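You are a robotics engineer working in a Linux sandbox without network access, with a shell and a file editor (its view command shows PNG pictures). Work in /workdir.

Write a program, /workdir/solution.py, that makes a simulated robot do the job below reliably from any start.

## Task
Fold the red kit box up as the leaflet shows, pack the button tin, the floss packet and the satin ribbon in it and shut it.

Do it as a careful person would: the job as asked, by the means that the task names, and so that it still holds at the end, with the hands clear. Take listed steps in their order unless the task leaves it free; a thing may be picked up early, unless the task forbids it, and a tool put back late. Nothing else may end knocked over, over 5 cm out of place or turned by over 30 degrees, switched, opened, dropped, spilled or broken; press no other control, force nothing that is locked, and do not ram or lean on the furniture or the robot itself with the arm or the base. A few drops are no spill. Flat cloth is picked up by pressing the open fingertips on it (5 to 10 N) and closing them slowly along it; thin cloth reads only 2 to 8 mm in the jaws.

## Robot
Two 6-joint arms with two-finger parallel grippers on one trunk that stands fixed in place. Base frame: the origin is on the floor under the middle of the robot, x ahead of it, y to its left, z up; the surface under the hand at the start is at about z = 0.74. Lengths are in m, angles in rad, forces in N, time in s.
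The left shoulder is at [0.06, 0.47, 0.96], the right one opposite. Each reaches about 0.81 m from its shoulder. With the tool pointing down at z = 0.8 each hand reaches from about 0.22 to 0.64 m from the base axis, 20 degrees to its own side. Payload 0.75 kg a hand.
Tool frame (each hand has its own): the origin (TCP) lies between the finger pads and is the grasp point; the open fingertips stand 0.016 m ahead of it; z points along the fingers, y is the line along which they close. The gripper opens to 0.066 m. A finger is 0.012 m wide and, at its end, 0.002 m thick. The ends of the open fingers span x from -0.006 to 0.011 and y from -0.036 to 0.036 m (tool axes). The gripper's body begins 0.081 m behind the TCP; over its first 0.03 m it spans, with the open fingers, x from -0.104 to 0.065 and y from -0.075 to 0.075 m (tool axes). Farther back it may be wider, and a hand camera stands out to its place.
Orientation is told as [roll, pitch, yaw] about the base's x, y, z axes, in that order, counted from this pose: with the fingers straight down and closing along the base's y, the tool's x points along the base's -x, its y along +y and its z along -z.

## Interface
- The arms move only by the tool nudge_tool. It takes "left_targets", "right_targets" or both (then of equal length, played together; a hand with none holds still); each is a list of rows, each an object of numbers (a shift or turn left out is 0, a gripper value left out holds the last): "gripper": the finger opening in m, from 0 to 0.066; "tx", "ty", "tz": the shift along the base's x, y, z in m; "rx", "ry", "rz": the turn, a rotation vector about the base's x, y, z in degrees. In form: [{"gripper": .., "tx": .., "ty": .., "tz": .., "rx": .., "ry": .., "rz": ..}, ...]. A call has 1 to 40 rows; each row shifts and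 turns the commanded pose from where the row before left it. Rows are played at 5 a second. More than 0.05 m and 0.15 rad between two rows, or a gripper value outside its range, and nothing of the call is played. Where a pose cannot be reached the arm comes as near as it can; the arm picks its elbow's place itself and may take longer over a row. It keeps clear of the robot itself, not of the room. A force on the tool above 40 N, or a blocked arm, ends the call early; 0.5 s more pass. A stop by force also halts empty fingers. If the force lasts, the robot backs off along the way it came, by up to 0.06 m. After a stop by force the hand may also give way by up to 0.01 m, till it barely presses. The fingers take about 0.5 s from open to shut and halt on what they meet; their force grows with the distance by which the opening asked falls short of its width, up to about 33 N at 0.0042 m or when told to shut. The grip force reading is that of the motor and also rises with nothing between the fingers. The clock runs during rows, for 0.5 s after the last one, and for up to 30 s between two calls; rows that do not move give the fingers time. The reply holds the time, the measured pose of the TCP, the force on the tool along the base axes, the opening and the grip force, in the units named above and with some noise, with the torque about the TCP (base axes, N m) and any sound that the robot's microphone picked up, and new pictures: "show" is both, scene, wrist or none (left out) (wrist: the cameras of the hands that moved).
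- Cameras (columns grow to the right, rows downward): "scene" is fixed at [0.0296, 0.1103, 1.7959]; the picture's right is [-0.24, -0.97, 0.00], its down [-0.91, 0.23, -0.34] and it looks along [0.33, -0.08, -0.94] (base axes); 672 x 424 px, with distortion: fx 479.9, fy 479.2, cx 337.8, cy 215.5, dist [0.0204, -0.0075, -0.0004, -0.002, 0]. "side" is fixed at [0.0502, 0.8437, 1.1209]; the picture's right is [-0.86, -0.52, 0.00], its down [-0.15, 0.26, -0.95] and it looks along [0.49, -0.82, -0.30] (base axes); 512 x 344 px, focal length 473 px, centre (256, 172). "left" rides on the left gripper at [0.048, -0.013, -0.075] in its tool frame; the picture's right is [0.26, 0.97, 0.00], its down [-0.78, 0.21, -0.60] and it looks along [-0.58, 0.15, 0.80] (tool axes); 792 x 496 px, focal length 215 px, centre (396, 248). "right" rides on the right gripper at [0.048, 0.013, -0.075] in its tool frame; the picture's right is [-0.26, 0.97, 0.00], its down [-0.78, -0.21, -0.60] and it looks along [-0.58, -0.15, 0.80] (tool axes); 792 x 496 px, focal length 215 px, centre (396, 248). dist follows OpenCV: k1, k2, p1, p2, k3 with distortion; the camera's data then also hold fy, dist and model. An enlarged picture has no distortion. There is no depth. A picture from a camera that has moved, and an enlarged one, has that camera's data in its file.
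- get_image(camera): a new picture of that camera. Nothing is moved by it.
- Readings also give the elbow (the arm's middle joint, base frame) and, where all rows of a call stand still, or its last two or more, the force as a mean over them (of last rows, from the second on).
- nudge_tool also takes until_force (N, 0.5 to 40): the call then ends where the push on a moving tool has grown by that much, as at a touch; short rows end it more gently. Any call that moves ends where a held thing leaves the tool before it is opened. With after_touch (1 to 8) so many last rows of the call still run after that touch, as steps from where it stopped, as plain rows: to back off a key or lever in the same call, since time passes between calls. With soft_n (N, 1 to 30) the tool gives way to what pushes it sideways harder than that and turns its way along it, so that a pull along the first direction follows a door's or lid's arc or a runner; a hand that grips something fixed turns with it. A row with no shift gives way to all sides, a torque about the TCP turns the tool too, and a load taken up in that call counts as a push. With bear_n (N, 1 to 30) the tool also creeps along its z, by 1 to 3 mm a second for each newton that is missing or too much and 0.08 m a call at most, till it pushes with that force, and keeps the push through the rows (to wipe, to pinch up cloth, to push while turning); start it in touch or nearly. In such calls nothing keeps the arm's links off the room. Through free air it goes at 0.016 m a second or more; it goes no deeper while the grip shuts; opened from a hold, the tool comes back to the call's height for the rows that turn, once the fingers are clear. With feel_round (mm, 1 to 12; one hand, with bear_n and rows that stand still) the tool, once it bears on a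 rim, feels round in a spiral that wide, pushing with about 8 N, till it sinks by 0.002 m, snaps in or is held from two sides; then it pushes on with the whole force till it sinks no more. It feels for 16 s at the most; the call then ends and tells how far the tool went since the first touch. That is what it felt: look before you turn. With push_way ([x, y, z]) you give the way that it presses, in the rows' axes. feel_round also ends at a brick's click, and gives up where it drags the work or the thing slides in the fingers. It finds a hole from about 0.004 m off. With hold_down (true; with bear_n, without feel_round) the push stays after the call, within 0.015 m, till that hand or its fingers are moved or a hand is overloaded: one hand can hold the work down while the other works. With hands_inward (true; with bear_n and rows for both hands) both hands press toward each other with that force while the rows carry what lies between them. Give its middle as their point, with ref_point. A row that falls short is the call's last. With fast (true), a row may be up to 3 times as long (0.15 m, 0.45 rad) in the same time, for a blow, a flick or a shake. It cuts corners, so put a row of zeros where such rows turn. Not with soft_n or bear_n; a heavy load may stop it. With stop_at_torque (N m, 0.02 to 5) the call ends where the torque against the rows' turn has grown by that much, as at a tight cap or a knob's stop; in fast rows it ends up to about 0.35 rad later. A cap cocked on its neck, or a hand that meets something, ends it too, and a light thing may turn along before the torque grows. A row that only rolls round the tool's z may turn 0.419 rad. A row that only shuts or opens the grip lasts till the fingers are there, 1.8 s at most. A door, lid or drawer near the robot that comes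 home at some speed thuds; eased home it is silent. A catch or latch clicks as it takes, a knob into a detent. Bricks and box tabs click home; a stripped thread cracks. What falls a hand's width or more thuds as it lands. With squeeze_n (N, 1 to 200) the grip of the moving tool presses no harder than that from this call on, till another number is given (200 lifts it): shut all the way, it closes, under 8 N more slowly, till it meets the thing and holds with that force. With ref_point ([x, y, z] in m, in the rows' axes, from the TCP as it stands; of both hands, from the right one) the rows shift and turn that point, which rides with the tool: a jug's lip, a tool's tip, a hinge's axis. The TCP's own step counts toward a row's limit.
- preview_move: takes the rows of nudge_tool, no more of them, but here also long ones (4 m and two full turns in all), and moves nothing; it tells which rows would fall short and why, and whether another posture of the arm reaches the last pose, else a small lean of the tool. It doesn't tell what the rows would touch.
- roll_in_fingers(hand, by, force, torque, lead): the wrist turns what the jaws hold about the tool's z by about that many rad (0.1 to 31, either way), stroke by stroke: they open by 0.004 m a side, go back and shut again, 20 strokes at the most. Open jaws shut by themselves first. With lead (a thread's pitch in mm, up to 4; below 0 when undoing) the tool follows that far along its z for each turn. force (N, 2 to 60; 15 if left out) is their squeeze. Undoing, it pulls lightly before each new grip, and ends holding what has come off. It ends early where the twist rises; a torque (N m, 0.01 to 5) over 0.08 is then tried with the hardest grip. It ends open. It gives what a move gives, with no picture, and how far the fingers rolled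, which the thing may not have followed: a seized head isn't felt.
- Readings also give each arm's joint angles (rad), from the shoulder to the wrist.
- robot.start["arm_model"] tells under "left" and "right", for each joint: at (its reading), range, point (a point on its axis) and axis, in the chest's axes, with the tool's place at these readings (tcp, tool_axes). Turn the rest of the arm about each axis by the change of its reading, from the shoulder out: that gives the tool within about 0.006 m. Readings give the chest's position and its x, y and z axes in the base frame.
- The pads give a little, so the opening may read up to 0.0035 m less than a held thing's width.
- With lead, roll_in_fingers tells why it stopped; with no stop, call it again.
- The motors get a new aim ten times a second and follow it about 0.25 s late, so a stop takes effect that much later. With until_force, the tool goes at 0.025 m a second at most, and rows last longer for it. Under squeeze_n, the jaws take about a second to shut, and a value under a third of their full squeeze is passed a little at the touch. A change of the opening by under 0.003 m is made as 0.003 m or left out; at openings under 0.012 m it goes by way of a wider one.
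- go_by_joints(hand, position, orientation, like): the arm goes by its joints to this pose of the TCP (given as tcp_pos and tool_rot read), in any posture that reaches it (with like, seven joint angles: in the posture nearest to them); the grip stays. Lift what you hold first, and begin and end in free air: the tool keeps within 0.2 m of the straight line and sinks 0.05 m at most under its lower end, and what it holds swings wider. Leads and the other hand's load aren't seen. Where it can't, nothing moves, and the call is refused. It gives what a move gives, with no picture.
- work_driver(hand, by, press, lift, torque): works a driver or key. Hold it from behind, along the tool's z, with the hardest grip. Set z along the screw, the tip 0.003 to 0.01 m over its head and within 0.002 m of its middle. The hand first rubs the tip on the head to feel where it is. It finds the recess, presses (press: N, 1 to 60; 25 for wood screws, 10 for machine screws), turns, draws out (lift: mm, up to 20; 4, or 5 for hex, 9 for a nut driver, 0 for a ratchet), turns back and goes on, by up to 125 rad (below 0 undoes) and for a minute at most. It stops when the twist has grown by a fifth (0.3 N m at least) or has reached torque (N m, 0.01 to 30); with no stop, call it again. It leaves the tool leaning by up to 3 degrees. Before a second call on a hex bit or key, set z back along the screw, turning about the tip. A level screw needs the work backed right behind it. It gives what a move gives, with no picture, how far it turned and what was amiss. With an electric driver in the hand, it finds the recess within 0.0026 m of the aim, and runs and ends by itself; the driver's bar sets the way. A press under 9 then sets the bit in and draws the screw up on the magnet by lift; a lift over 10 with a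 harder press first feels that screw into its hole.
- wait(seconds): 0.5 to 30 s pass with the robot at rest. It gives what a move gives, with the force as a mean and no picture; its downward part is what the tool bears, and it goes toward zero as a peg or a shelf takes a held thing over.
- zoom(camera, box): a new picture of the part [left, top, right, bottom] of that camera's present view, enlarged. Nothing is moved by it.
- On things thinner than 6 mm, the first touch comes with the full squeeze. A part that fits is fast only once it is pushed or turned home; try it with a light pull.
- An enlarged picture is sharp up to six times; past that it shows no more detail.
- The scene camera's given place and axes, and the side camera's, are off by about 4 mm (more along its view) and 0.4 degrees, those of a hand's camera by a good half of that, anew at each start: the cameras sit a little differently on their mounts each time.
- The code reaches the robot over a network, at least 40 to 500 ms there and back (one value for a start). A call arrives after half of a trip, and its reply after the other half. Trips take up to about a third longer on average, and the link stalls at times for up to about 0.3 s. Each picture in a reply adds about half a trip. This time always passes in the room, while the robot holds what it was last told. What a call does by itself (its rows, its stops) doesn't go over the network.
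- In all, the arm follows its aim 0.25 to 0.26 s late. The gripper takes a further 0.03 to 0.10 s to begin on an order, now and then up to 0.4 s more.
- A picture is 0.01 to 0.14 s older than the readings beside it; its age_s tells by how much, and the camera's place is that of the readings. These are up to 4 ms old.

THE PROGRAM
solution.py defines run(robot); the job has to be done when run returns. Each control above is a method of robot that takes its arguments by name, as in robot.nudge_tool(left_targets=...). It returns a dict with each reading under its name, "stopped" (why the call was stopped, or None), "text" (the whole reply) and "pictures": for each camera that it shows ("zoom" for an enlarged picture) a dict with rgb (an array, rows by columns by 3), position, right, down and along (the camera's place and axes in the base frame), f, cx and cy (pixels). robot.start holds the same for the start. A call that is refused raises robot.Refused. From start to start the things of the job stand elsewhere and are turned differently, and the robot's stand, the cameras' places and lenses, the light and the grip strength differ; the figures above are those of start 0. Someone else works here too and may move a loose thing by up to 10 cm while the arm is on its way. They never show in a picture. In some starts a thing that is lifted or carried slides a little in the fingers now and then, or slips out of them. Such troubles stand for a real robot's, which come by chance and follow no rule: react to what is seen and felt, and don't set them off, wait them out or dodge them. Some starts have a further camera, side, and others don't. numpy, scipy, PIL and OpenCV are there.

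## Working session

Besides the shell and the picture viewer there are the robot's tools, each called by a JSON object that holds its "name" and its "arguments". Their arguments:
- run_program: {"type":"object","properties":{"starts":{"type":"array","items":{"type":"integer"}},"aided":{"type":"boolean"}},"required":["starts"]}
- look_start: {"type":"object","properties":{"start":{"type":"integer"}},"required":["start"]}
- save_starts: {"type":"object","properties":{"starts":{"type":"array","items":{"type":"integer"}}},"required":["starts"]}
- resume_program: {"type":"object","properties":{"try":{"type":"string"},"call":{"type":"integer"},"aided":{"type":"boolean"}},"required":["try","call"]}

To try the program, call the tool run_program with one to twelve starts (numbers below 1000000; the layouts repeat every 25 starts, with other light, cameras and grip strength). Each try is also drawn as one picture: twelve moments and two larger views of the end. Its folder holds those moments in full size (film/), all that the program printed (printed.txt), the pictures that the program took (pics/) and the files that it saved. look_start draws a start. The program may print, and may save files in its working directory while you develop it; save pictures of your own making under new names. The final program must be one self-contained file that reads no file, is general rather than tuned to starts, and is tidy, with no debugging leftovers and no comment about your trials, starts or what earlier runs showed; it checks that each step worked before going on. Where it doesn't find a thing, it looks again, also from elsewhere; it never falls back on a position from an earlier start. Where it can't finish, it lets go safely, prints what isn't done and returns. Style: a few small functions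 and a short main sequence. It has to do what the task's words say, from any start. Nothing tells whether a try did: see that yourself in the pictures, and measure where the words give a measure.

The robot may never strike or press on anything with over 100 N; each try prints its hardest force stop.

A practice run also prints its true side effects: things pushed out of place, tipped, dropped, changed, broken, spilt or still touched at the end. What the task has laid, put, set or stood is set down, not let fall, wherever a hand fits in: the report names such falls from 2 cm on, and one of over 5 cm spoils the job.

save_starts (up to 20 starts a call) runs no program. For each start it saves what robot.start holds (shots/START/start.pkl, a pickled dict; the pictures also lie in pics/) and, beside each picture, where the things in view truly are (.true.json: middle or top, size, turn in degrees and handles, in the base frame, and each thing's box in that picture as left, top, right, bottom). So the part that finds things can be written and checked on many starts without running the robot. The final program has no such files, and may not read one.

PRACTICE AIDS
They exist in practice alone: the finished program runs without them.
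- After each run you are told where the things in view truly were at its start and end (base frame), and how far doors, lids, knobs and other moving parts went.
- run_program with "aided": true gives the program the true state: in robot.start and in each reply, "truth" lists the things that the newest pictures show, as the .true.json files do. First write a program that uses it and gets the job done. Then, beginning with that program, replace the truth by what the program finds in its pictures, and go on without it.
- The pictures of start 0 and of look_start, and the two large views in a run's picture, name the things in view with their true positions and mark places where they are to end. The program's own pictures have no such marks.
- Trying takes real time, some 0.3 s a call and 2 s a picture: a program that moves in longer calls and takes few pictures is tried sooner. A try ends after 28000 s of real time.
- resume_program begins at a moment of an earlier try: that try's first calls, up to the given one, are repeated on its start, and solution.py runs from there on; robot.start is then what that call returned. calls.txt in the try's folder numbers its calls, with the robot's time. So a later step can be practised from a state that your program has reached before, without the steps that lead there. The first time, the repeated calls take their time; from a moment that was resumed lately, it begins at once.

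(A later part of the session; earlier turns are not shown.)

```bash
cd /workdir && wc -l src/*.py dev/*.py && cat src/a_geom.py src/b_arm.py
```

```text
   56 src/a_geom.py
  191 src/b_arm.py
   91 src/c_box.py
  184 src/d_vision.py
   94 src/e_job.py
  365 src/f_fold.py
   71 src/h_shut.py
   66 dev/check.py
   25 dev/common.py
   19 dev/e1.py
   18 dev/e2.py
   15 dev/e3.py
   30 dev/e4.py
   28 dev/e5.py
   24 dev/e6.py
   88 dev/harness.py
   21 dev/kin.py
   57 dev/lib0.py
   32 dev/lib1.py
   10 dev/mk.py
   12 dev/mont.py
   14 dev/off.py
   26 dev/post.py
   17 dev/s1.py
   18 dev/s10.py
   15 dev/s11.py
    3 dev/s12.py
   25 dev/s2.py
   28 dev/s3.py
   62 dev/s4.py
   14 dev/s5.py
   46 dev/s6.py
   35 dev/s7.py
   33 dev/s8.py
    9 dev/s9.py
  101 dev/vis0.py
 1943 total
"""Fold the red kit box, pack the tin, the floss and the ribbon, and shut it.

Lengths are in mm and angles in degrees, except joint angles (rad).
"""
import cv2
import numpy as np
from scipy.optimize import least_squares
from scipy.spatial.transform import Rotation

TABLE = 740.0
X, Y, Z = np.eye(3)
inv, norm = np.linalg.inv, np.linalg.norm


class Trouble(Exception):
    """A step did not work."""


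# ---------------------------------------------------------------- geometry

def unit(v):
    return np.asarray(v, float) / norm(v)


def pose(p=(0, 0, 0), R=np.eye(3)):
    T = np.eye(4)
    T[:3, :3], T[:3, 3] = R, p
    return T


def carry(T, points):
    return np.asarray(points) @ T[:3, :3].T + T[:3, 3]


def twist(x):
    """Pose from a shift and a rotation vector in degrees."""
    return pose(x[:3], cv2.Rodrigues(np.radians(np.asarray(x[3:6], float)))[0])


def turn(axis, angle, about=(0, 0, 0)):
    T = twist([0, 0, 0, *(angle * unit(axis))])
    return pose(about - T[:3, :3] @ about, T[:3, :3])


def rotation_between(A, B):
    return np.degrees(Rotation.from_matrix(B[:3, :3] @ A[:3, :3].T).as_rotvec())


def blend(A, B, share):
    R = twist([0, 0, 0, *(share * rotation_between(A, B))])[:3, :3] @ A[:3, :3]
    return pose(A[:3, 3] + share * (B[:3, 3] - A[:3, 3]), R)


def raised(T, by):
    return pose(by * Z) @ T


# -------------------------------------------------------------------- arms

UPPER_ARM, ELBOW_BEND, FOREARM, HAND = np.hypot(300, 60), np.arctan2(60, 300), 300.0, 200.0
JOINT_LOW = np.array([-3.0, -1.7, 0.3, -2.8, 0.25, -2.95])
JOINT_HIGH = np.array([3.0, 1.19, 3.0, 2.8, 2.1, 2.95])
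JOINT_LAG = np.array([6, 11, 7.5, 3, 2.5, 5]) * 1e-3
JOINT_STIFFNESS = np.array([85, 240, 240, 60, 125, 40]) * 1e3
OPEN, SHUT = 66.0, 0.0
ROW_TIME, STILL = 0.2, {"tx": 0.0}


def about_y(a):
    return np.array([[np.cos(a), 0, np.sin(a)], [0, 1, 0], [-np.sin(a), 0, np.cos(a)]])


def about_z(a):
    return np.array([[np.cos(a), -np.sin(a), 0], [np.sin(a), np.cos(a), 0], [0, 0, 1]])


def tool_axes(back, bulge):
    """Tool axes with the wrist toward `back` and the gripper's bulky side toward `bulge`."""
    z = -unit(back)
    y = unit(np.cross(bulge, z))
    return np.array([np.cross(y, z), y, z]).T


def fingertip(R, opening, finger=None, toward=(), depth=0):
    """Offset from the TCP to the fingertips' middle, or to the tip of the finger on the side `finger`.

    For each direction in `toward`, it is moved out to the surface of the fingers' last `depth` mm.
    """
    sides = (1, -1) if finger is None else (np.sign(R[:, 1] @ finger),)
    corners = np.array([R @ [x, side * (opening / 2 + y), 16 - d] for d in (0, depth) for side in sides
                        for x in (-3.5 - 0.4 * d, 7.5 + 0.25 * d) for y in (-0.35 + 0.1 * d, 1.15 + 0.45 * d)])
    middle = corners[:len(corners) // 2].mean(axis=0)
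    return middle + sum((way * max((corners - middle) @ way) for way in toward), np.zeros(3))


class Arm:
    """One arm: its kinematics, its calibration and the moves that it makes."""

    def __init__(self, robot, name):
        self.robot, self.name = robot, name
        self.side = 1 if name == "left" else -1
        self.shoulder = np.array([60.0, 470.0 * self.side, 960.0])
        self.zero, self.mount = np.zeros(6), np.eye(4)
        self.drag, self.load = np.array([0, 1.0, 0, 0, 0, 0]), np.zeros(3)
        self.take_readings(robot.start)
        self.planned = self.joints
        self.aim = self.forward(self.command(self.planned))

    def take_readings(self, reply):
        a, s = reply[self.name + "_joint angles"], self.side
        self.joints = np.array([-s * a[0], a[1], a[3], -s * a[4], a[5], -s * a[6]])
        self.opening = 1000 * reply[self.name + "_gripper_width"]

    def forward(self, q):
        forearm = about_z(q[0]) @ about_y(q[1] + q[2])
        R = forearm @ about_z(q[3]) @ about_y(q[4]) @ about_z(q[5])
        elbow = self.shoulder + about_z(q[0]) @ about_y(q[1] + ELBOW_BEND)[:, 2] * UPPER_ARM
        return pose(elbow + forearm[:, 2] * FOREARM + R[:, 2] * HAND, R)

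    def inverse(self, T):
        """The joint readings that put the tool at T, or None if it is out of reach."""
        w = T[:3, 3] - T[:3, 2] * HAND - self.shoulder
        d = norm(w)
        if not 100 < d < UPPER_ARM + FOREARM:
            return None
        lift = np.arccos((UPPER_ARM ** 2 + d ** 2 - FOREARM ** 2) / (2 * UPPER_ARM * d))
        elbow = np.arccos((UPPER_ARM ** 2 + FOREARM ** 2 - d ** 2) / (2 * UPPER_ARM * FOREARM))
        q = [np.arctan2(w[1], w[0]), np.arccos(w[2] / d) - lift - ELBOW_BEND, np.pi - elbow + ELBOW_BEND]
        M = (about_z(q[0]) @ about_y(q[1] + q[2])).T @ T[:3, :3]
        q += [np.arctan2(M[1, 2], M[0, 2]), np.arccos(np.clip(M[2, 2], -1, 1)), np.arctan2(M[2, 1], -M[2, 0])]
        q = np.array(q) - self.zero
        return q if np.all((JOINT_LOW < q) & (q < JOINT_HIGH)) else None

    def reaches(self, *poses):
        return all(self.inverse(T) is not None for T in poses)

    def solve(self, T):
        q = self.inverse(T)
        if q is None:
            raise Trouble(f"the {self.name} hand can't reach {T[:3, 3].round()}")
        return q

    @property
    def goal(self):
        return self.forward(self.planned + self.zero)

    @property
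    def tool(self):
        return self.forward(self.joints + self.zero)

    def command(self, q):
        """The joint command that, with sag, friction and the load, brings the joints to q."""
        T = self.forward(q)
        out = T[:2, 2] @ [np.cos(q[0]), np.sin(q[0])]
        upper, fore = np.sin(q[1] + ELBOW_BEND), np.sin(q[1] + q[2])
        sag = [0, 5.2 * upper + 24.5 * fore + 6.1 * out, 2.9 * fore + 1.3 * out, 0, 4.8 * out, 0]
        levers = np.array([carry(self.forward(q + dq) - T, 16 * Z) for dq in 1e-4 * np.eye(6)]) / 1e-4
        return q - 1e-3 * np.array(sag) + JOINT_LAG * self.drag + levers @ self.load / JOINT_STIFFNESS

    def line(self, start, *poses):
        """Joint path along straight lines from `start` through the poses."""
        path = []
        for A, B in zip((start, *poses), poses):
            steps = 1 + int(max(norm(B[:3, 3] - A[:3, 3]) / 6, norm(rotation_between(A, B)) / 3))
            path += [self.solve(blend(A, B, (k + 1) / steps)) for k in range(steps)]
        return path

    def rows(self, path, speeds, seconds=0.0):
        """Rows that follow a joint path with a gentle start and end."""
        path = np.array([self.planned, *path])
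        tools = [self.forward(q) for q in path]
        shift = norm(np.diff([T[:3, 3] for T in tools], axis=0), axis=1) / speeds
        swing = np.array([norm(rotation_between(A, B)) for A, B in zip(tools, tools[1:])]) / 30
        spin = abs(np.diff(path, axis=0)).max(axis=1) / 0.7
        clock = np.r_[0, np.cumsum(np.max([shift, swing, spin], axis=0) + 1e-9)]
        count = int(np.ceil(max(clock[-1], seconds) / ROW_TIME)) + 2
        k = np.arange(count)
        pace = np.cumsum(np.minimum(1, np.minimum((k + 1) / 2, (count - k) / 4)))
        times = pace / pace[-1] * clock[-1]
        return sum((self.step(np.array([np.interp(t, clock, joint) for joint in path.T])) for t in times), [])

    def step(self, q):
        """The rows that aim the joints at q."""
        self.drag = np.clip(self.drag + (q - self.planned) / 0.005, -1, 1)
        T = self.forward(self.command(q))
        step = np.r_[(T[:3, 3] - self.aim[:3, 3]) / 1000, rotation_between(self.aim, T)]
        parts = 1 + int(max(norm(step[:3]) / 0.049, norm(step[3:]) / 8.5))
        self.planned, self.aim = q, T
        return [dict(zip(("tx", "ty", "tz", "rx", "ry", "rz"), (step / parts).tolist()))] * parts

    def bear(self, load):
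        """The rows that make the fingertips push with this force from now on."""
        rows = []
        for self.load in np.linspace(self.load, load, 4)[1:]:
            rows += self.step(self.planned)
        return rows

    def move(self, *poses, speed=50, seconds=0.0):
        """The rows for straight lines through the poses."""
        return self.rows(self.line(self.goal, *poses), speed, seconds)

    def send(self, rows, **options):
        play({self: rows}, **options)

    def go(self, *poses, speed=50):
        self.send(self.move(*poses, speed=speed))

    def above(self, T, height):
        """T raised to a height over the table, and drawn toward the shoulder if the reach asks for it."""
        rise, home = max(0, TABLE + height - T[2, 3]), unit((self.shoulder - T[:3, 3]) * [1, 1, 0])
        options = [pose(rise * (Z + share * home)) @ T for share in (0, 0.15, 0.3, 0.6, 1)]
        return next(filter(self.reaches, options), options[0])

    def fly(self, T, opening=None, height=90):
        """Up, over through free air, and down to T."""
        above = self.above(T, height)
        up = self.line(self.goal, self.above(self.goal, height))
        over = list(np.linspace(up[-1], self.solve(above), 30)[1:])
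        down = self.line(above, T)
        rows = self.rows(up + over + down, np.repeat([120, 200, 120], [len(up), len(over), len(down)]))
        if opening is not None:
            clear = min(len(rows) - 1, 2 + len(up) // 4)
            rows[clear] = dict(rows[clear], gripper=opening / 1000)
        self.send(rows)
        slack = self.joints - self.planned
        self.aim = self.forward(self.command(self.planned) + 0.3 * slack)

    def grip(self, opening, squeeze=200):
        """Set the fingers, and return the opening that they came to."""
        self.send([{"gripper": opening / 1000}, STILL], squeeze_n=squeeze)
        return self.opening


def play(plans, **options):
    """Play each arm's rows, all at the same time."""
    count = max(map(len, plans.values()))
    for k in range(0, count, 40):
        targets = {arm.name + "_targets": (rows + [STILL] * count)[k:min(count, k + 40)] for arm, rows in plans.items()}
        reply = next(iter(plans)).robot.nudge_tool(**targets, **options)
        stop = reply["stopped"] or next((text for key, text in reply.items() if "out of reach" in key), None)
        for arm in plans:
            arm.take_readings(reply)
            if stop:
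                arm.planned, arm.drag, arm.load = arm.joints, np.zeros(6), np.zeros(3)
                arm.aim = arm.forward(arm.command(arm.planned))
        if stop:
            raise Trouble(stop)
```

```bash
cd /workdir && cat src/c_box.py src/d_vision.py src/e_job.py
```

```text
# ----------------------------------------------------------------- the box
# Box axes: x toward the far side, y toward the front wall, z up, origin in the
# middle of the base. With the lid on the left, that frame is a mirror image.

CARD = 1.6
ENDS = {"far": 1, "near": -1}


def mirrored(outline):
    return [(-x, y) for x, y in reversed(outline)]


def both_halves(outline):
    return outline + mirrored(outline)


def box_panels():
    """name: (parent, direction away from the crease, place of the crease, flat outline)"""
    panels = {
        "base": (None, Y, 0, both_halves([(81, -84.6), (81, 84.6)])),
        "front": ("base", Y, 84.6, both_halves([(81.7, 84.6), (81.7, 136.6)])),
        "rim": ("front", Y, 136.6, both_halves([(78.5, 136.6), (78.5, 141.5)])),
        "inner": ("rim", Y, 141.5, both_halves([(78.5, 141.5), (75.4, 191.5), (62.4, 191.5),
                                                (59.8, 193.6), (29, 193.6), (26.5, 191.5)])),
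        "back": ("base", -Y, 84.6, both_halves([(80.8, -136.4), (80.8, -84.6)])),
        "lid": ("back", -Y, 136.4, both_halves([(77.6, -298.5), (77.6, -136.4)])),
        "flap": ("lid", -Y, 298.5, both_halves([(61.3, -343.3), (73.5, -298.5)])),
    }
    side = [(81, -82.2), (133, -82.2), (133, 82.2), (81, 82.2)]
    front_ear = [(131.3, 82.2), (131.3, 122.5), (121, 141.8), (83.4, 141.8), (83.4, 82.2)]
    back_ear = [(83.5, -82.2), (83.5, -138.9), (121.4, -138.9), (131.3, -119.5), (131.3, -82.2)]
    wing = [(77.6, -294.3), (122.3, -276.3), (122.3, -190.7), (113.3, -173.2), (104, -158.9),
            (95, -149.2), (85.5, -143), (77.6, -141.5)]
    for end, out, shape in (("far", X, list), ("near", -X, mirrored)):
        panels[end + " side"] = ("base", out, 81, shape(side))
        panels[end + " front ear"] = (end + " side", Y, 82.2, shape(front_ear))
        panels[end + " back ear"] = (end + " side", -Y, 82.2, shape(back_ear))
        panels[end + " wing"] = ("lid", out, 77.6, shape(wing))
    return panels


PANELS = box_panels()
SLOT = [(26.3, 78), (26.3, 82), (63.3, 82), (63.3, 78)]
SLOTS = [SLOT, mirrored(SLOT)]


class Box:
    """Where the box lies, and how far each crease is folded; the inner wall's angle includes the rim's."""

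    def __init__(self, frame, angles=None):
        self.frame = frame
        self.angles = dict(angles or dict.fromkeys(PANELS, 0.0))

    def folded(self, angles):
        return Box(self.frame, {**self.angles, **angles})

    def panel(self, name):
        """The transform from the flat blank to where this panel is now."""
        parent, out, crease, _ = PANELS[name]
        if parent is None:
            return self.frame
        angle = self.angles[name] - (self.angles["rim"] if name == "inner" else 0)
        return self.panel(parent) @ turn(np.cross(out, Z), angle, out * crease)

    def spot(self, name, along, out, above=0.0):
        """A place on a panel: along its crease, out from it, and above its inner face's plane."""
        _, direction, crease, _ = PANELS[name]
        sideways = abs(np.cross(direction, Z))
        return carry(self.panel(name), sideways * along + direction * (crease + out) + Z * above)

    def way(self, direction, name="base"):
        return self.panel(name)[:3, :3] @ direction

    def slope(self, name):
        """How steeply a panel rises from its crease."""
        return np.degrees(np.arcsin(self.way(PANELS[name][1], name)[2]))

    def corners(self):
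        return np.concatenate([carry(self.panel(name), np.pad(panel[3], ((0, 0), (0, 1))))
                               for name, panel in PANELS.items()])

    def axes(self, lean, bulge):
        """Tool axes with the wrist leaning by so many degrees toward the box's x and y."""
        return tool_axes(self.way([*np.tan(np.radians(lean)), 1]), self.way(bulge))


def lying_at(x, y, yaw, hand_side):
    """Frame of a box whose front wall faces the left (+1) or the right (-1) arm."""
    return pose((x, y, TABLE + CARD / 2), about_z(np.radians(yaw)) @ np.diag([1, hand_side, 1]))


# ------------------------------------------------------------------ vision

class View:
    """A picture with its camera."""

    def __init__(self, picture):
        self.rgb = picture["rgb"]
        U, _, V = np.linalg.svd(np.array([picture["right"], picture["down"], picture["along"]]).T)
        self.camera = pose(1000 * np.array(picture["position"]), U @ V)
        self.focal = np.array([picture["f"], picture.get("fy", picture["f"])])
        self.centre = np.array([picture["cx"], picture["cy"]]) - 0.5
        self.dist = picture.get("dist", [0] * 5)
        self.log = np.log(cv2.GaussianBlur(self.rgb.astype("f"), (0, 0), 0.7) + 6)
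        self.redness = self.log @ np.float32([1, -1.5, 0.5])

    def project(self, points, camera=None):
        p = carry(inv(self.camera if camera is None else camera), points)
        x, y = np.moveaxis(p[..., :2] / np.maximum(p[..., 2:], 1), -1, 0)
        k1, k2, p1, p2, k3 = self.dist
        r = np.minimum(x * x + y * y, 2)
        s = 1 + r * (k1 + r * (k2 + r * k3))
        bent = [x * s + 2 * p1 * x * y + p2 * (r + 2 * x * x), y * s + p1 * (r + 2 * y * y) + 2 * p2 * x * y]
        return np.stack(bent, -1) * self.focal + self.centre

    def shows(self, pixels):
        return np.all((pixels > 1) & (pixels < np.array(self.rgb.shape[1::-1]) - 2), axis=-1)


def sample(image, pixels):
    return cv2.remap(image, pixels.astype("f"), None, cv2.INTER_LINEAR, borderMode=cv2.BORDER_REPLICATE)


def outline_samples(spacing=3.0):
    """Points along all panels' edges: the panel's number, the point, the outward normal."""
    found = []
    for number, (name, (_, _, _, outline)) in enumerate(PANELS.items()):
        for corners, sign in [(outline, 1)] + [(slot[::-1], -1) for slot in SLOTS if name == "base"]:
            corners = np.c_[corners, np.zeros(len(corners))]
            for a, b in zip(corners, np.roll(corners, -1, 0)):
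                count = int(norm(b - a) / spacing)
                normal = sign * np.cross(unit(b - a), Z)
                found += [(number, a + (b - a) * (k + 0.5) / count, normal) for k in range(count)]
    return [np.array(column) for column in zip(*found)]


def blank_map():
    """The flat blank at two pixels a millimetre: each panel's number, and -1 beside it."""
    chart = np.full((1600, 1600), -1, np.int16)
    shapes = [(panel[3], number) for number, panel in enumerate(PANELS.values())] + [(s, -1) for s in SLOTS]
    for corners, number in shapes:
        cv2.fillPoly(chart, [np.int32(np.round(2 * np.array(corners) + 800))], number)
    return chart


EDGE_PANEL, EDGE_POINT, EDGE_NORMAL = outline_samples()
BLANK = blank_map()


def first_hit(frames, eye, points):
    """The panel that each ray from the eye through a point meets first (-1: none), and how far off."""
    panel, depth = np.full(len(points), -1), np.full(len(points), np.inf)
    for number, frame in enumerate(inv(frames)):
        start, ray = carry(frame, eye), (points - eye) @ frame[:3, :3].T
        t = -start[2] / (ray[:, 2] + 1e-9)
        column, row = np.clip(2 * (start + t[:, None] * ray)[:, :2] + 800.5, 0, 1599).astype(int).T
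        hit = (BLANK[row, column] == number) & (t > 0) & (t < depth)
        panel[hit], depth[hit] = number, t[hit]
    return panel, depth


def panel_frames(box):
    return np.array([box.panel(name) for name in PANELS])


def placed(frames, points, which=slice(None)):
    T = frames[EDGE_PANEL[which]]
    return np.einsum("nij,nj->ni", T[:, :3, :3], points) + T[:, :3, 3]


def visible_edges(view, camera, box):
    """The edge samples that should show: indices, flat points, pixels, normals, card behind them."""
    frames, eye = panel_frames(box), camera[:3, 3]
    middle, faces = placed(frames, EDGE_POINT), frames[EDGE_PANEL, :3, 2]
    facing = np.sum(faces * (eye - middle), axis=1) / norm(eye - middle, axis=1)
    flat = EDGE_POINT + np.sign(facing)[:, None] * Z * CARD / 2
    pixels = view.project(placed(frames, flat), camera)
    along = view.project(placed(frames, flat + np.cross(Z, EDGE_NORMAL)), camera) - pixels
    outward = view.project(placed(frames, flat + EDGE_NORMAL), camera) - pixels
    normals = along[:, ::-1] * [1, -1] / (norm(along, axis=1)[:, None] + 1e-9)
    normals *= np.sign(np.sum(normals * outward, axis=1))[:, None]
    hidden = first_hit(frames, eye, placed(frames, EDGE_POINT - EDGE_NORMAL))[1] < 0.995
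    behind = first_hit(frames, eye, placed(frames, EDGE_POINT + 3 * EDGE_NORMAL))[0]
    alike = (behind >= 0) & (abs(np.sum(faces * frames[behind, :3, 2], axis=1)) > 0.9)
    ahead = carry(inv(camera), middle)[:, 2] > 20
    which = np.flatnonzero(ahead & view.shows(pixels) & ~hidden & ~alike & (abs(facing) > 0.08))
    return which, flat[which], pixels[which], normals[which], behind[which] >= 0


def edge_offsets(view, pixels, normals, on_card, reach):
    """How far along each normal the picture has the card's edge; NaN where it has none."""
    steps = np.arange(-reach - 2, reach + 2.1, 0.5)
    line = pixels[:, None] + steps[None, :, None] * normals[:, None]
    red, light, inside = sample(view.redness, line), sample(view.log[..., 0], line), view.shows(line)
    card = inside & (red > 0.45)
    lit = inside & (light > np.log(70))
    border = card[:, :-8] & lit[:, :-8] & lit[:, 8:] & (red[:, :-8] - red[:, 8:] > 0.3)
    fold = card[:, :-8] & card[:, 8:] & (abs(light[:, :-8] - light[:, 8:]) > 0.08)
    slope = np.where(on_card[:, None], fold * abs(light[:, 3:-5] - light[:, 5:-3]),
                     border * (red[:, 3:-5] - red[:, 5:-3]))
    steps, index = steps[4:-4], np.arange(len(pixels))
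    best = np.argmax(slope * np.exp(-0.5 * (steps / reach) ** 2), axis=1)
    around = np.arange(-2, 3)
    weight = np.maximum(slope[index[:, None], np.clip(best[:, None] + around, 0, len(steps) - 1)], 0) ** 2
    offsets = steps[best] + 0.5 * weight @ around / (weight.sum(axis=1) + 1e-9)
    return np.where(slope[index, best] > 0.03, offsets, np.nan)


def fit_edges(view, model, sigma, reaches=(40, 28, 18, 12, 8, 5, 3, 3)):
    """Fit model(x) -> (camera, box) to the picture. Returns x, its spread, and the samples that match."""
    sigma = np.array(sigma, float)
    x, spread, matched = 0 * sigma, sigma, np.array([], int)
    for reach in reaches:
        which, flat, pixels, normals, on_card = visible_edges(view, *model(x))
        if len(which) < 10:
            break
        offsets = edge_offsets(view, pixels, normals, on_card, reach)
        ok = ~np.isnan(offsets)
        slopes = []
        for nudge in 0.01 * np.eye(len(x)):
            camera, box = model(x + nudge)
            moved = view.project(placed(panel_frames(box), flat[ok], which[ok]), camera) - pixels[ok]
            slopes.append(np.sum(moved * normals[ok], axis=1) / 0.01)
        J, step, scale = np.array(slopes).T, 0 * x, max(0.8, reach / 5)
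        for _ in range(8):
            error = offsets[ok] - J @ step
            weight = np.where(on_card[ok], 0.1, 0.25) / (scale ** 2 + error ** 2)
            covariance = inv(J.T @ (weight[:, None] * J) + np.diag(sigma ** -2))
            step = covariance @ (J.T @ (weight * offsets[ok]) - x / sigma ** 2)
        x, spread, matched = x + step, np.sqrt(np.diag(covariance)), which[ok][abs(error) < 1.5]
    return x, spread, matched


def camera_from_blank(view, box):
    """The camera's pose as the flat blank shows it, or None if too little of it is seen."""
    pivot = view.camera @ pose(90 * Z)

    def model(x):
        return pivot @ twist(x) @ pose(-90 * Z), box

    x, spread, matched = fit_edges(view, model, [15, 15, 15, 4, 4, 4])
    return model(x)[0] if len(matched) > 100 and spread[:3].max() < 1.5 else None


# The table as seen from above: rows run along x and columns along y.
MAP_STEP = 2.5
MAP_X, MAP_Y = np.arange(0, 900, MAP_STEP), np.arange(-750, 750, MAP_STEP)
MAP = np.stack(np.meshgrid(MAP_X, MAP_Y, indexing="ij"), -1)


def from_above(view, height=0.0):
    """The picture's log colours laid on a level plane; zero where it shows nothing."""
    points = np.dstack([MAP, np.full(MAP.shape[:2], TABLE + height)])
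    pixels = view.project(points)
    seen = view.shows(pixels) & (carry(inv(view.camera), points)[..., 2] > 20)
    return sample(view.log, pixels) * seen[..., None]


def find_blank(view):
    """The flat blank in a picture of the whole table, or None."""
    colours = from_above(view, CARD)
    red = colours @ [1, -1.5, 0.5] > 0.55
    votes = np.where(red, 1.0, -1.0 * (colours[..., 0] > np.log(80))).astype("f")
    shape = cv2.resize((BLANK >= 0).astype("f"), (320, 320), interpolation=cv2.INTER_AREA)
    votes = cv2.copyMakeBorder(votes, 160, 160, 160, 160, cv2.BORDER_CONSTANT)
    trials = []
    for side in (1, -1):
        for yaw in np.arange(-90, 90, 2.0):
            template = cv2.warpAffine(shape.T[:, ::side], cv2.getRotationMatrix2D((159.5, 159.5), yaw, 1), (320, 320))
            _, score, _, (column, row) = cv2.minMaxLoc(cv2.matchTemplate(votes, template, cv2.TM_CCORR))
            trials.append((score / shape.sum(), row * MAP_STEP, MAP_Y[0] + column * MAP_STEP, yaw, side))
    score, *place = max(trials)
    return Box(lying_at(*place)) if score > 0.4 else None


# ------------------------------------------------- looking and calibrating

class Job:
    """The robot's two arms and what is known of the box."""

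    def __init__(self, robot):
        self.robot = robot
        self.arms = [Arm(robot, "left"), Arm(robot, "right")]
        self.box = None

    @property
    def side(self):
        """+1 if the box's front wall faces the left arm, -1 if it faces the right one."""
        return round(np.linalg.det(self.box.frame))

    @property
    def front(self):
        return self.arms[self.side < 0]

    @property
    def rear(self):
        return self.arms[self.side > 0]

    def fly(self, arm, T, opening=None):
        """Take a hand to T, over all that stands up from the box."""
        arm.fly(T, opening, max(30, self.box.corners()[:, 2].max() - TABLE) + 45)

    def picture(self, camera):
        return View(self.robot.get_image(camera=camera)["pictures"][camera])

    def view(self, arm):
        view = self.picture(arm.name)
        view.camera = true_camera(arm, arm.joints, view.camera, arm.zero, arm.mount)
        return view


def true_camera(arm, joints, told, zero, mount):
    return arm.forward(joints + zero) @ mount @ inv(arm.forward(joints)) @ told


def shifted(box, x):
    """The box moved on the table by x, y and a turn."""
    return Box(pose([x[0], x[1], 0]) @ turn(Z, x[2], box.frame[:3, 3]) @ box.frame, box.angles)


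def park(arm):
    arm.fly(pose((270, 470 * arm.side, TABLE + 240), tool_axes(Z - 0.2 * X, X)), OPEN, height=220)


def adjust(job, shots):
    """Find the joints' zeros, the cameras' mounts and the blank's place that explain all shots."""
    box, arm_sigma = job.box, [0.01, 0.006, 0.006, 0.035, 0.035, 0.035, 2.5, 2.5, 2.5, 0.3, 0.3, 0.3]
    sigma, probe = np.r_[arm_sigma, arm_sigma, 30, 30, 5], [0, 0, 130]

    def misfit(x):
        errors = []
        for arm, joints, told, from_box in shots:
            own = x[:12] if arm.side > 0 else x[12:24]
            held = true_camera(arm, joints, told, own[:6], twist(own[6:]))
            seen = shifted(box, x[24:]).frame @ from_box
            errors += [*(carry(held, probe) - carry(seen, probe)) / 0.4, *rotation_between(seen, held) / 0.12]
        return np.r_[errors, x / sigma]

    fit = least_squares(misfit, 0 * sigma, x_scale=sigma)
    for arm, own in zip(job.arms, fit.x[:24].reshape(2, 12)):
        arm.zero, arm.mount = own[:6], twist(own[6:])
    job.box = shifted(box, fit.x[24:])
    return abs(fit.fun[:-len(sigma)]).max()


def calibrate(job):
    """Look at the flat blank from several sides, to learn where the hands truly are."""
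    shots = []
    for arm in job.arms:
        flip = np.array([1, arm.side, 1])
        for place, back, bulge in [((410, 150), (-0.2, 0.1, 1), X), ((400, 80), (-0.45, 0.3, 1), -Y),
                                   ((400, 140), (0.2, -0.1, 1), -X - Y), ((420, 110), (-0.3, -0.25, 1), X - Y),
                                   ((420, 70), (0.1, 0.5, 1), X + Y)]:
            R = tool_axes(back * flip, bulge * flip)
            arm.fly(pose((*place, TABLE + 120) * flip, R), OPEN)
            view = job.picture(arm.name)
            told = view.camera
            view.camera = true_camera(arm, arm.joints, told, arm.zero, arm.mount)
            camera = camera_from_blank(view, job.box)
            if camera is not None:
                shots.append((arm, arm.joints, told, inv(job.box.frame) @ camera))
                adjust(job, shots)
        park(arm)


def look(job, arm, *creases):
    pass
```

```bash
cd /workdir && cat src/f_fold.py
```

```text
# ----------------------------------------------------------------- folding

def end_of(job, arm):
    """Mirrors box coordinates so that y points to this arm's end of the box."""
    return np.array([1, 1 if arm is job.front else -1, 1])


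def stand_by(job, arm, out):
    """Hold a hand over its end of the box, with its camera on the box."""
    end = end_of(job, arm)
    height = max(110, job.box.corners()[:, 2].max() - TABLE + 50)
    let_up(arm)
    job.fly(arm, pose(carry(job.box.frame, (0, out, height) * end), job.box.axes((-5, 28) * end[:2], Y * end)))


def survey(job, arm, *creases):
    stand_by(job, arm, 340 if any(PANELS[name][0] == "lid" for name in creases) else 140)
    look(job, arm, *creases)


def let_up(arm):
    if arm.load.any():
        arm.send(arm.bear(0 * Z) + arm.move(raised(arm.goal, 20)))


def slide(job, x, y):
    """Slide the box to a place, with a fingertip of each hand on it."""
    target = lying_at(x, y * job.side, 0, job.side)
    spots = np.array([[0, 40 if job.box.angles["front"] < 20 else 0, CARD / 2], [0, -200, CARD / 2]])
    starts, ends = carry(job.box.frame, spots), carry(target, spots * 1.01)
    ends += [8 * unit(end - start) for start, end in zip(starts, ends)]
    seconds, plans = norm(ends - starts, axis=1).max() / 60, {}
    for arm, start, end in sorted(zip((job.front, job.rear), starts, ends), key=lambda hand: -norm(hand[0].load)):
        let_up(arm)
        for lean in (0.35, 0.6, 0.85):
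            R = tool_axes(Z + lean * (arm.side * Y - 0.3 * X), X + arm.side * Y)
            T = pose(start - fingertip(R, SHUT, toward=[-Z]), R)
            if arm.reaches(T, raised(T, 90), pose(end - start) @ T):
                break
        job.fly(arm, raised(T, 15), SHUT)
        plans[arm] = (arm.move(T, seconds=0.4) + arm.bear(-8 * Z) + arm.bear(4 * unit(end - start) - 8 * Z)
                      + arm.move(pose(end - start) @ T, speed=200, seconds=seconds))
    play(plans)
    play({arm: arm.bear(0 * Z) + arm.move(raised(arm.goal, 70), speed=100) for arm in plans})
    job.box.frame = target
    stand_by(job, job.rear, 340)
    survey(job, job.front)


def press(job, arm, spot, R, load):
    """Set the shut fingers on a spot of the box and keep pushing."""
    T = pose(carry(job.box.frame, spot) - fingertip(R, SHUT, toward=[-Z]), R)
    let_up(arm)
    job.fly(arm, raised(T, 15), SHUT)
    arm.send(arm.move(T) + arm.bear(load))


def hold(job, arm, y, brace=np.zeros(3), lean=28):
    """Hold the box down on the table, braced against a push."""
    end = end_of(job, arm)
    press(job, arm, (0, y, CARD / 2), job.box.axes((0, lean) * end[:2], Y * end), brace - 25 * Z)


def spread_for(name):
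    """The opening that keeps the idle finger off the card, and the gripper off its neighbours."""
    return OPEN if PANELS[name][1][0] else 40


def lift_edge(job, arm, name, along, length, R):
    """Push a fingertip against a flat panel's edge and swing it up."""
    flat, out = Box(job.box.frame), PANELS[name][1]
    outward = flat.way(out)
    tip = fingertip(R, spread_for(name), outward, [-Z, -outward])

    def at(radius, angle=0, above=0):
        return pose(flat.folded({name: angle}).spot(name, along, radius, above - CARD / 2) - tip, R)

    job.fly(arm, at(length + 22, above=12), spread_for(name))
    arm.send(arm.move(at(length + 6)) + arm.bear(-6 * (Z + outward)) + arm.move(at(length - 2), speed=15)
             + arm.bear(-6 * Z - 12 * outward) + 2 * [STILL])
    arm.send(arm.bear(-10 * outward) + 2 * [STILL])
    rows = []
    for angle in (2, 6, 12, 18, 24, 30, 36, 42):
        arm.load = -10 * flat.folded({name: angle / 2}).way(out, name)
        rows += arm.step(arm.solve(at(length - 2, angle)))
    arm.send(rows + [STILL] + arm.bear(0 * Z) + arm.move(at(length + 10, 40), at(length + 22, 12)))
    job.box.angles[name] = 15


def set_ajar(job, arm, name, *edge):
    for attempt in range(8):
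        if job.box.slope(name) > 6:
            return
        lift_edge(job, arm, name, *edge)
        look(job, arm, name)
    raise Trouble(f"the {name} doesn't come up")


def touching(box, name, along, out, R, opening, finger=None, depth=0):
    """The pose in which a fingertip touches a panel's outer face."""
    tip = fingertip(R, opening, finger, [box.way(Z, name)], depth)
    return pose(box.spot(name, along, out, -CARD / 2) - tip, R)


def crease(job, arm, name, least, push):
    """Fold a panel over and hold it there, till it springs back to no less than `least` degrees."""
    top, seconds = (least + 7) / 0.57, 8
    for attempt in range(4):
        way_back = push(top)
        job.robot.wait(seconds=seconds)
        arm.go(*way_back)
        job.box.angles[name] = least + 4
        survey(job, arm, name)
        if job.box.angles[name] >= least:
            return
        if job.box.angles[name] > 45:
            top, seconds = min(172, top + (least + 4 - job.box.angles[name])), seconds + 5
    raise Trouble(f"the {name} doesn't stay folded")


def fold_flap(job, arm, name, least, along, length, R):
    """Get a finger under a flap that lies on the table, and fold it over."""
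    outward = job.box.way(PANELS[name][1])

    def at(angle, out=length - 10):
        return touching(job.box.folded({name: angle}), name, along, out, R, spread_for(name), outward)

    def push(top):
        set_ajar(job, arm, name, along, length, R)
        first = max(job.box.angles[name] - 30, 3)
        job.fly(arm, at(first, length + 12), spread_for(name))
        arm.go(*map(at, np.linspace(first, top, 16)))
        return map(at, np.linspace(top, least - 25, 10))

    look(job, arm)
    crease(job, arm, name, least, push)


def fold_side(job, end):
    out = ENDS[end] * X
    hold(job, job.rear, -38, job.box.way(5 * out))
    fold_flap(job, job.front, end + " side", 83, 12, 52, job.box.axes((12 * out[0], 22), Y))


def fold_front_ear(job, end):
    """Take an ear between the slightly open fingers and turn it in."""
    arm, name, sign = job.front, end + " front ear", ENDS[end]

    def at(box, opening):
        R = tool_axes(Z, -sign * box.way(Y, name))
        return touching(box, name, sign * 101, 46, R, opening, -box.way(Z, name))

    def sweep(start, stop):
        return [at(job.box.folded({name: a, end + " side": 88}), 8) for a in np.linspace(start, stop, 14)]

    def push(top):
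        job.fly(arm, pose(job.box.way(-10 * Z, name)) @ at(job.box, 26), 26)
        rows = arm.move(*sweep(job.box.angles[name], top))
        arm.send([dict(rows[0], gripper=0.008), *rows[1:]])
        return sweep(top, 70)

    crease(job, arm, name, 70, push)


def fold_front_ears(job):
    hold(job, job.rear, -110)
    for end in ENDS:
        fold_front_ear(job, end)


def crease_inner_wall(job):
    """Bend the inner wall back over the front wall while the other hand holds that down."""
    arm, R = job.front, job.box.axes((0, 38), X)

    def at(angle, out=32):
        return touching(job.box.folded({"inner": angle}), "inner", 20, out, R, SHUT)

    def push(top):
        set_ajar(job, arm, "inner", 0, 50, job.box.axes((0, 15), X))
        first = max(job.box.angles["inner"] - 30, 3)
        job.fly(arm, at(first, 62), SHUT)
        arm.go(*map(at, np.linspace(first, min(top, 148), 16), np.linspace(42, 32, 16)))
        return map(at, np.linspace(min(top, 148), 50, 10))

    hold(job, job.rear, 91, job.box.way(5 * Y), lean=33)
    look(job, arm)
    crease(job, arm, "inner", 72, push)


def on_front_wall(box, angle, out=42, along=0):
    return touching(box.folded({"front": angle}), "front", along, out, box.axes((0, 35), X), OPEN, box.way(Y))


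def raise_front_wall(job, angle):
    first = max(job.box.angles["front"] - 30, 3)
    job.fly(job.front, on_front_wall(job.box, first, 80), OPEN)
    job.front.go(*(on_front_wall(job.box, a) for a in np.linspace(first, angle, 12)))


def stand_side(job, end):
    """Push a side upright, so that its ear is low enough for the inner wall to pass over it."""
    name, R = end + " side", job.box.axes((0, 20), Y)
    outside, inside = (touching(job.box.folded({name: a}), name, 10, 42, R, OPEN, job.box.way(PANELS[name][1]))
                       for a in (62, 97))
    job.fly(job.front, outside, OPEN)
    job.front.send(job.front.move(inside) + 2 * [STILL] + job.front.move(outside))


def spanning(box, one, other):
    """Pose and opening that put the two fingertips on two spots."""
    R = tool_axes(Z - unit(other - one)[2] * unit(other - one), box.way(X))
    return pose((one + other) / 2 - fingertip(R, SHUT), R), min(OPEN, norm(other - one))


def follow(arm, stations, **options):
    """Go through poses and openings, one in each row."""
    rows = arm.move(stations[0][0], speed=100)
    rows = [dict(row, gripper=stations[0][1] / 1000) for row in rows]
    for T, opening in stations:
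        rows += [dict(row, gripper=opening / 1000) for row in arm.step(arm.solve(T))]
    arm.send(rows, **options)


def straddling(box, roll):
    """One fingertip on the upright front wall and the other on the inner wall."""
    box = box.folded({"front": 85, "inner": roll, "rim": max(box.angles["rim"], roll - 125)})
    inner = box.spot("inner", 45, np.interp(roll, (110, 150), (42, 35)), -CARD / 2)
    return spanning(box, inner, box.spot("front", 45, min(42, inner[2] - TABLE), -CARD / 2))


def on_hem(box, y, lean):
    R = box.axes((0, lean), X)
    return pose(carry(box.frame, (45, y, 13)) - fingertip(R, SHUT), R)


def roll_over(job):
    """Roll the inner wall over the ears and pinch it against the front wall. False if it jams."""
    arm = job.front
    raise_front_wall(job, 80)
    arm.go(on_front_wall(job.box, 85, along=45))
    follow(arm, [straddling(job.box, a) for a in np.linspace(job.box.angles["inner"] - 12, 172, 24)], squeeze_n=15)
    look(job, arm)
    for attempt in range(3):
        start, rocked, end = (on_hem(job.box, *place) for place in ((75, -4), (79, 12), (82, 0)))
        arm.send([{"gripper": 0.024}] + arm.move(start), squeeze_n=200)
        look(job, arm)
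        arm.send([{"gripper": 0.0}] + 2 * [STILL] + arm.move(rocked, seconds=1) + arm.move(end, seconds=1))
        look(job, arm)
        if arm.opening < 10:
            return True
    return False


def seat_tabs(job):
    """Press on the rim with the other hand, and ease the pinch so that the tabs drop into their slots."""
    pincher, arm, R = job.front, job.rear, job.box.axes((-26, -4), Y)
    T = pose(carry(job.box.frame, (-55, 82, 56)) - fingertip(R, SHUT, toward=[-Z]), R)
    aside = pose(job.box.way((0, -220, 30))) @ T
    let_up(arm)
    arm.go(pose(job.box.way((0, -60, 50))) @ arm.goal, speed=100)
    job.fly(arm, aside)
    arm.send(arm.move(raised(T, 20), speed=100) + arm.move(T))
    for force in (30, 18, 32):
        arm.send(arm.bear(-force * Z))
        pincher.grip(12)
        pincher.grip(SHUT)
    pincher.grip(30)
    let_up(arm)
    arm.go(aside, speed=100)
    job.box.angles.update(front=90, rim=90, inner=180)


def lock_front_wall(job):
    """Swing the front wall up, roll it over the ears and lock its tabs in the base."""
    hold(job, job.rear, -60, job.box.way(5 * Y))
    set_ajar(job, job.front, "front", 0, 58, job.box.axes((0, 15), X))
    raise_front_wall(job, 86)
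    job.robot.wait(seconds=4)
    job.front.go(*(on_front_wall(job.box, a) for a in np.linspace(86, 25, 8)))
    job.box.angles["front"] = 48
    survey(job, job.front, "front", "inner")
    for attempt in range(4):
        hold(job, job.rear, -60, job.box.way(5 * Y))
        for end in ENDS:
            stand_side(job, end)
        look(job, job.front)
        if roll_over(job):
            seat_tabs(job)
        else:
            job.front.grip(OPEN)
        survey(job, job.front, "front", "inner")
        if job.box.angles["inner"] > 170:
            return
    raise Trouble("the front wall doesn't lock")


def hold_by_rim(job):
    press(job, job.front, (0, 81, 53), job.box.axes((0, 30), Y), -12 * Z)


def fold_back_ear(job, end):
    """Sweep an ear round with one finger. It has to stay in past the back wall's crease, or it blocks that wall."""
    arm, name, R = job.rear, end + " back ear", job.box.axes((0, -8), -Y)

    def at(angle):
        return touching(job.box.folded({name: angle}), name, ENDS[end] * 111, 42, R, OPEN,
                        job.box.way(-ENDS[end] * X), depth=18)

    def push(top):
        first = job.box.angles[name] - 20
        job.fly(arm, at(first), OPEN)
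        arm.go(*map(at, np.linspace(first, top, 20)))
        return map(at, np.linspace(top, 70, 10))

    crease(job, arm, name, 88, push)


def fold_back_ears(job):
    survey(job, job.rear)
    hold_by_rim(job)
    for end in ENDS:
        fold_back_ear(job, end)


def fold_wing(job, end):
    out = ENDS[end] * X
    press(job, job.front, (-35 * out[0], -195, CARD / 2), job.box.axes((0, 22), Y), job.box.way(5 * out) - 25 * Z)
    fold_flap(job, job.rear, end + " wing", 86, -255, 44.7, job.box.axes((12 * out[0], -18 - 6 * out[0]), -Y))


def fold_lid_flap(job):
    press(job, job.front, (0, -160, CARD / 2), job.box.axes((0, 26), Y), job.box.way(-5 * Y) - 25 * Z)
    fold_flap(job, job.rear, "flap", 75, 0, 44.8, job.box.axes((0, -16), X))


def fold_back_wall(job):
    """Take the lid by its flap and swing it up, pulled taut so that only the back wall's crease gives."""
    arm, flat = job.rear, job.box.folded({"back": 0, "lid": 0})

    def swing(angles):
        rows = []
        for angle in angles:
            arm.load = flat.folded({"back": angle}).way(-4 * Y, "lid")
            rows += arm.step(arm.solve(at(angle)))
        return rows

    def at(angle):
        box = flat.folded({"back": angle, "flap": min(80, 105 - angle)})
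        R = tool_axes(box.way(-Y, "flap"), box.way(X))
        return pose(box.spot("flap", 0, 14) - fingertip(R, SHUT), R)

    hold(job, job.front, 15, lean=20)
    job.fly(arm, at(0), 40)
    arm.grip(SHUT, 15)
    arm.send(swing(np.linspace(0, 88, 30)))
    look(job, job.front)
    job.robot.wait(seconds=10)
    arm.send(swing(np.linspace(88, 40, 16)) + arm.bear(0 * Z))
    look(job, job.front)
    arm.grip(OPEN)
    look(job, job.front)
    arm.go(pose(-60 * arm.goal[:3, 2]) @ arm.goal)
    look(job, job.front)
```

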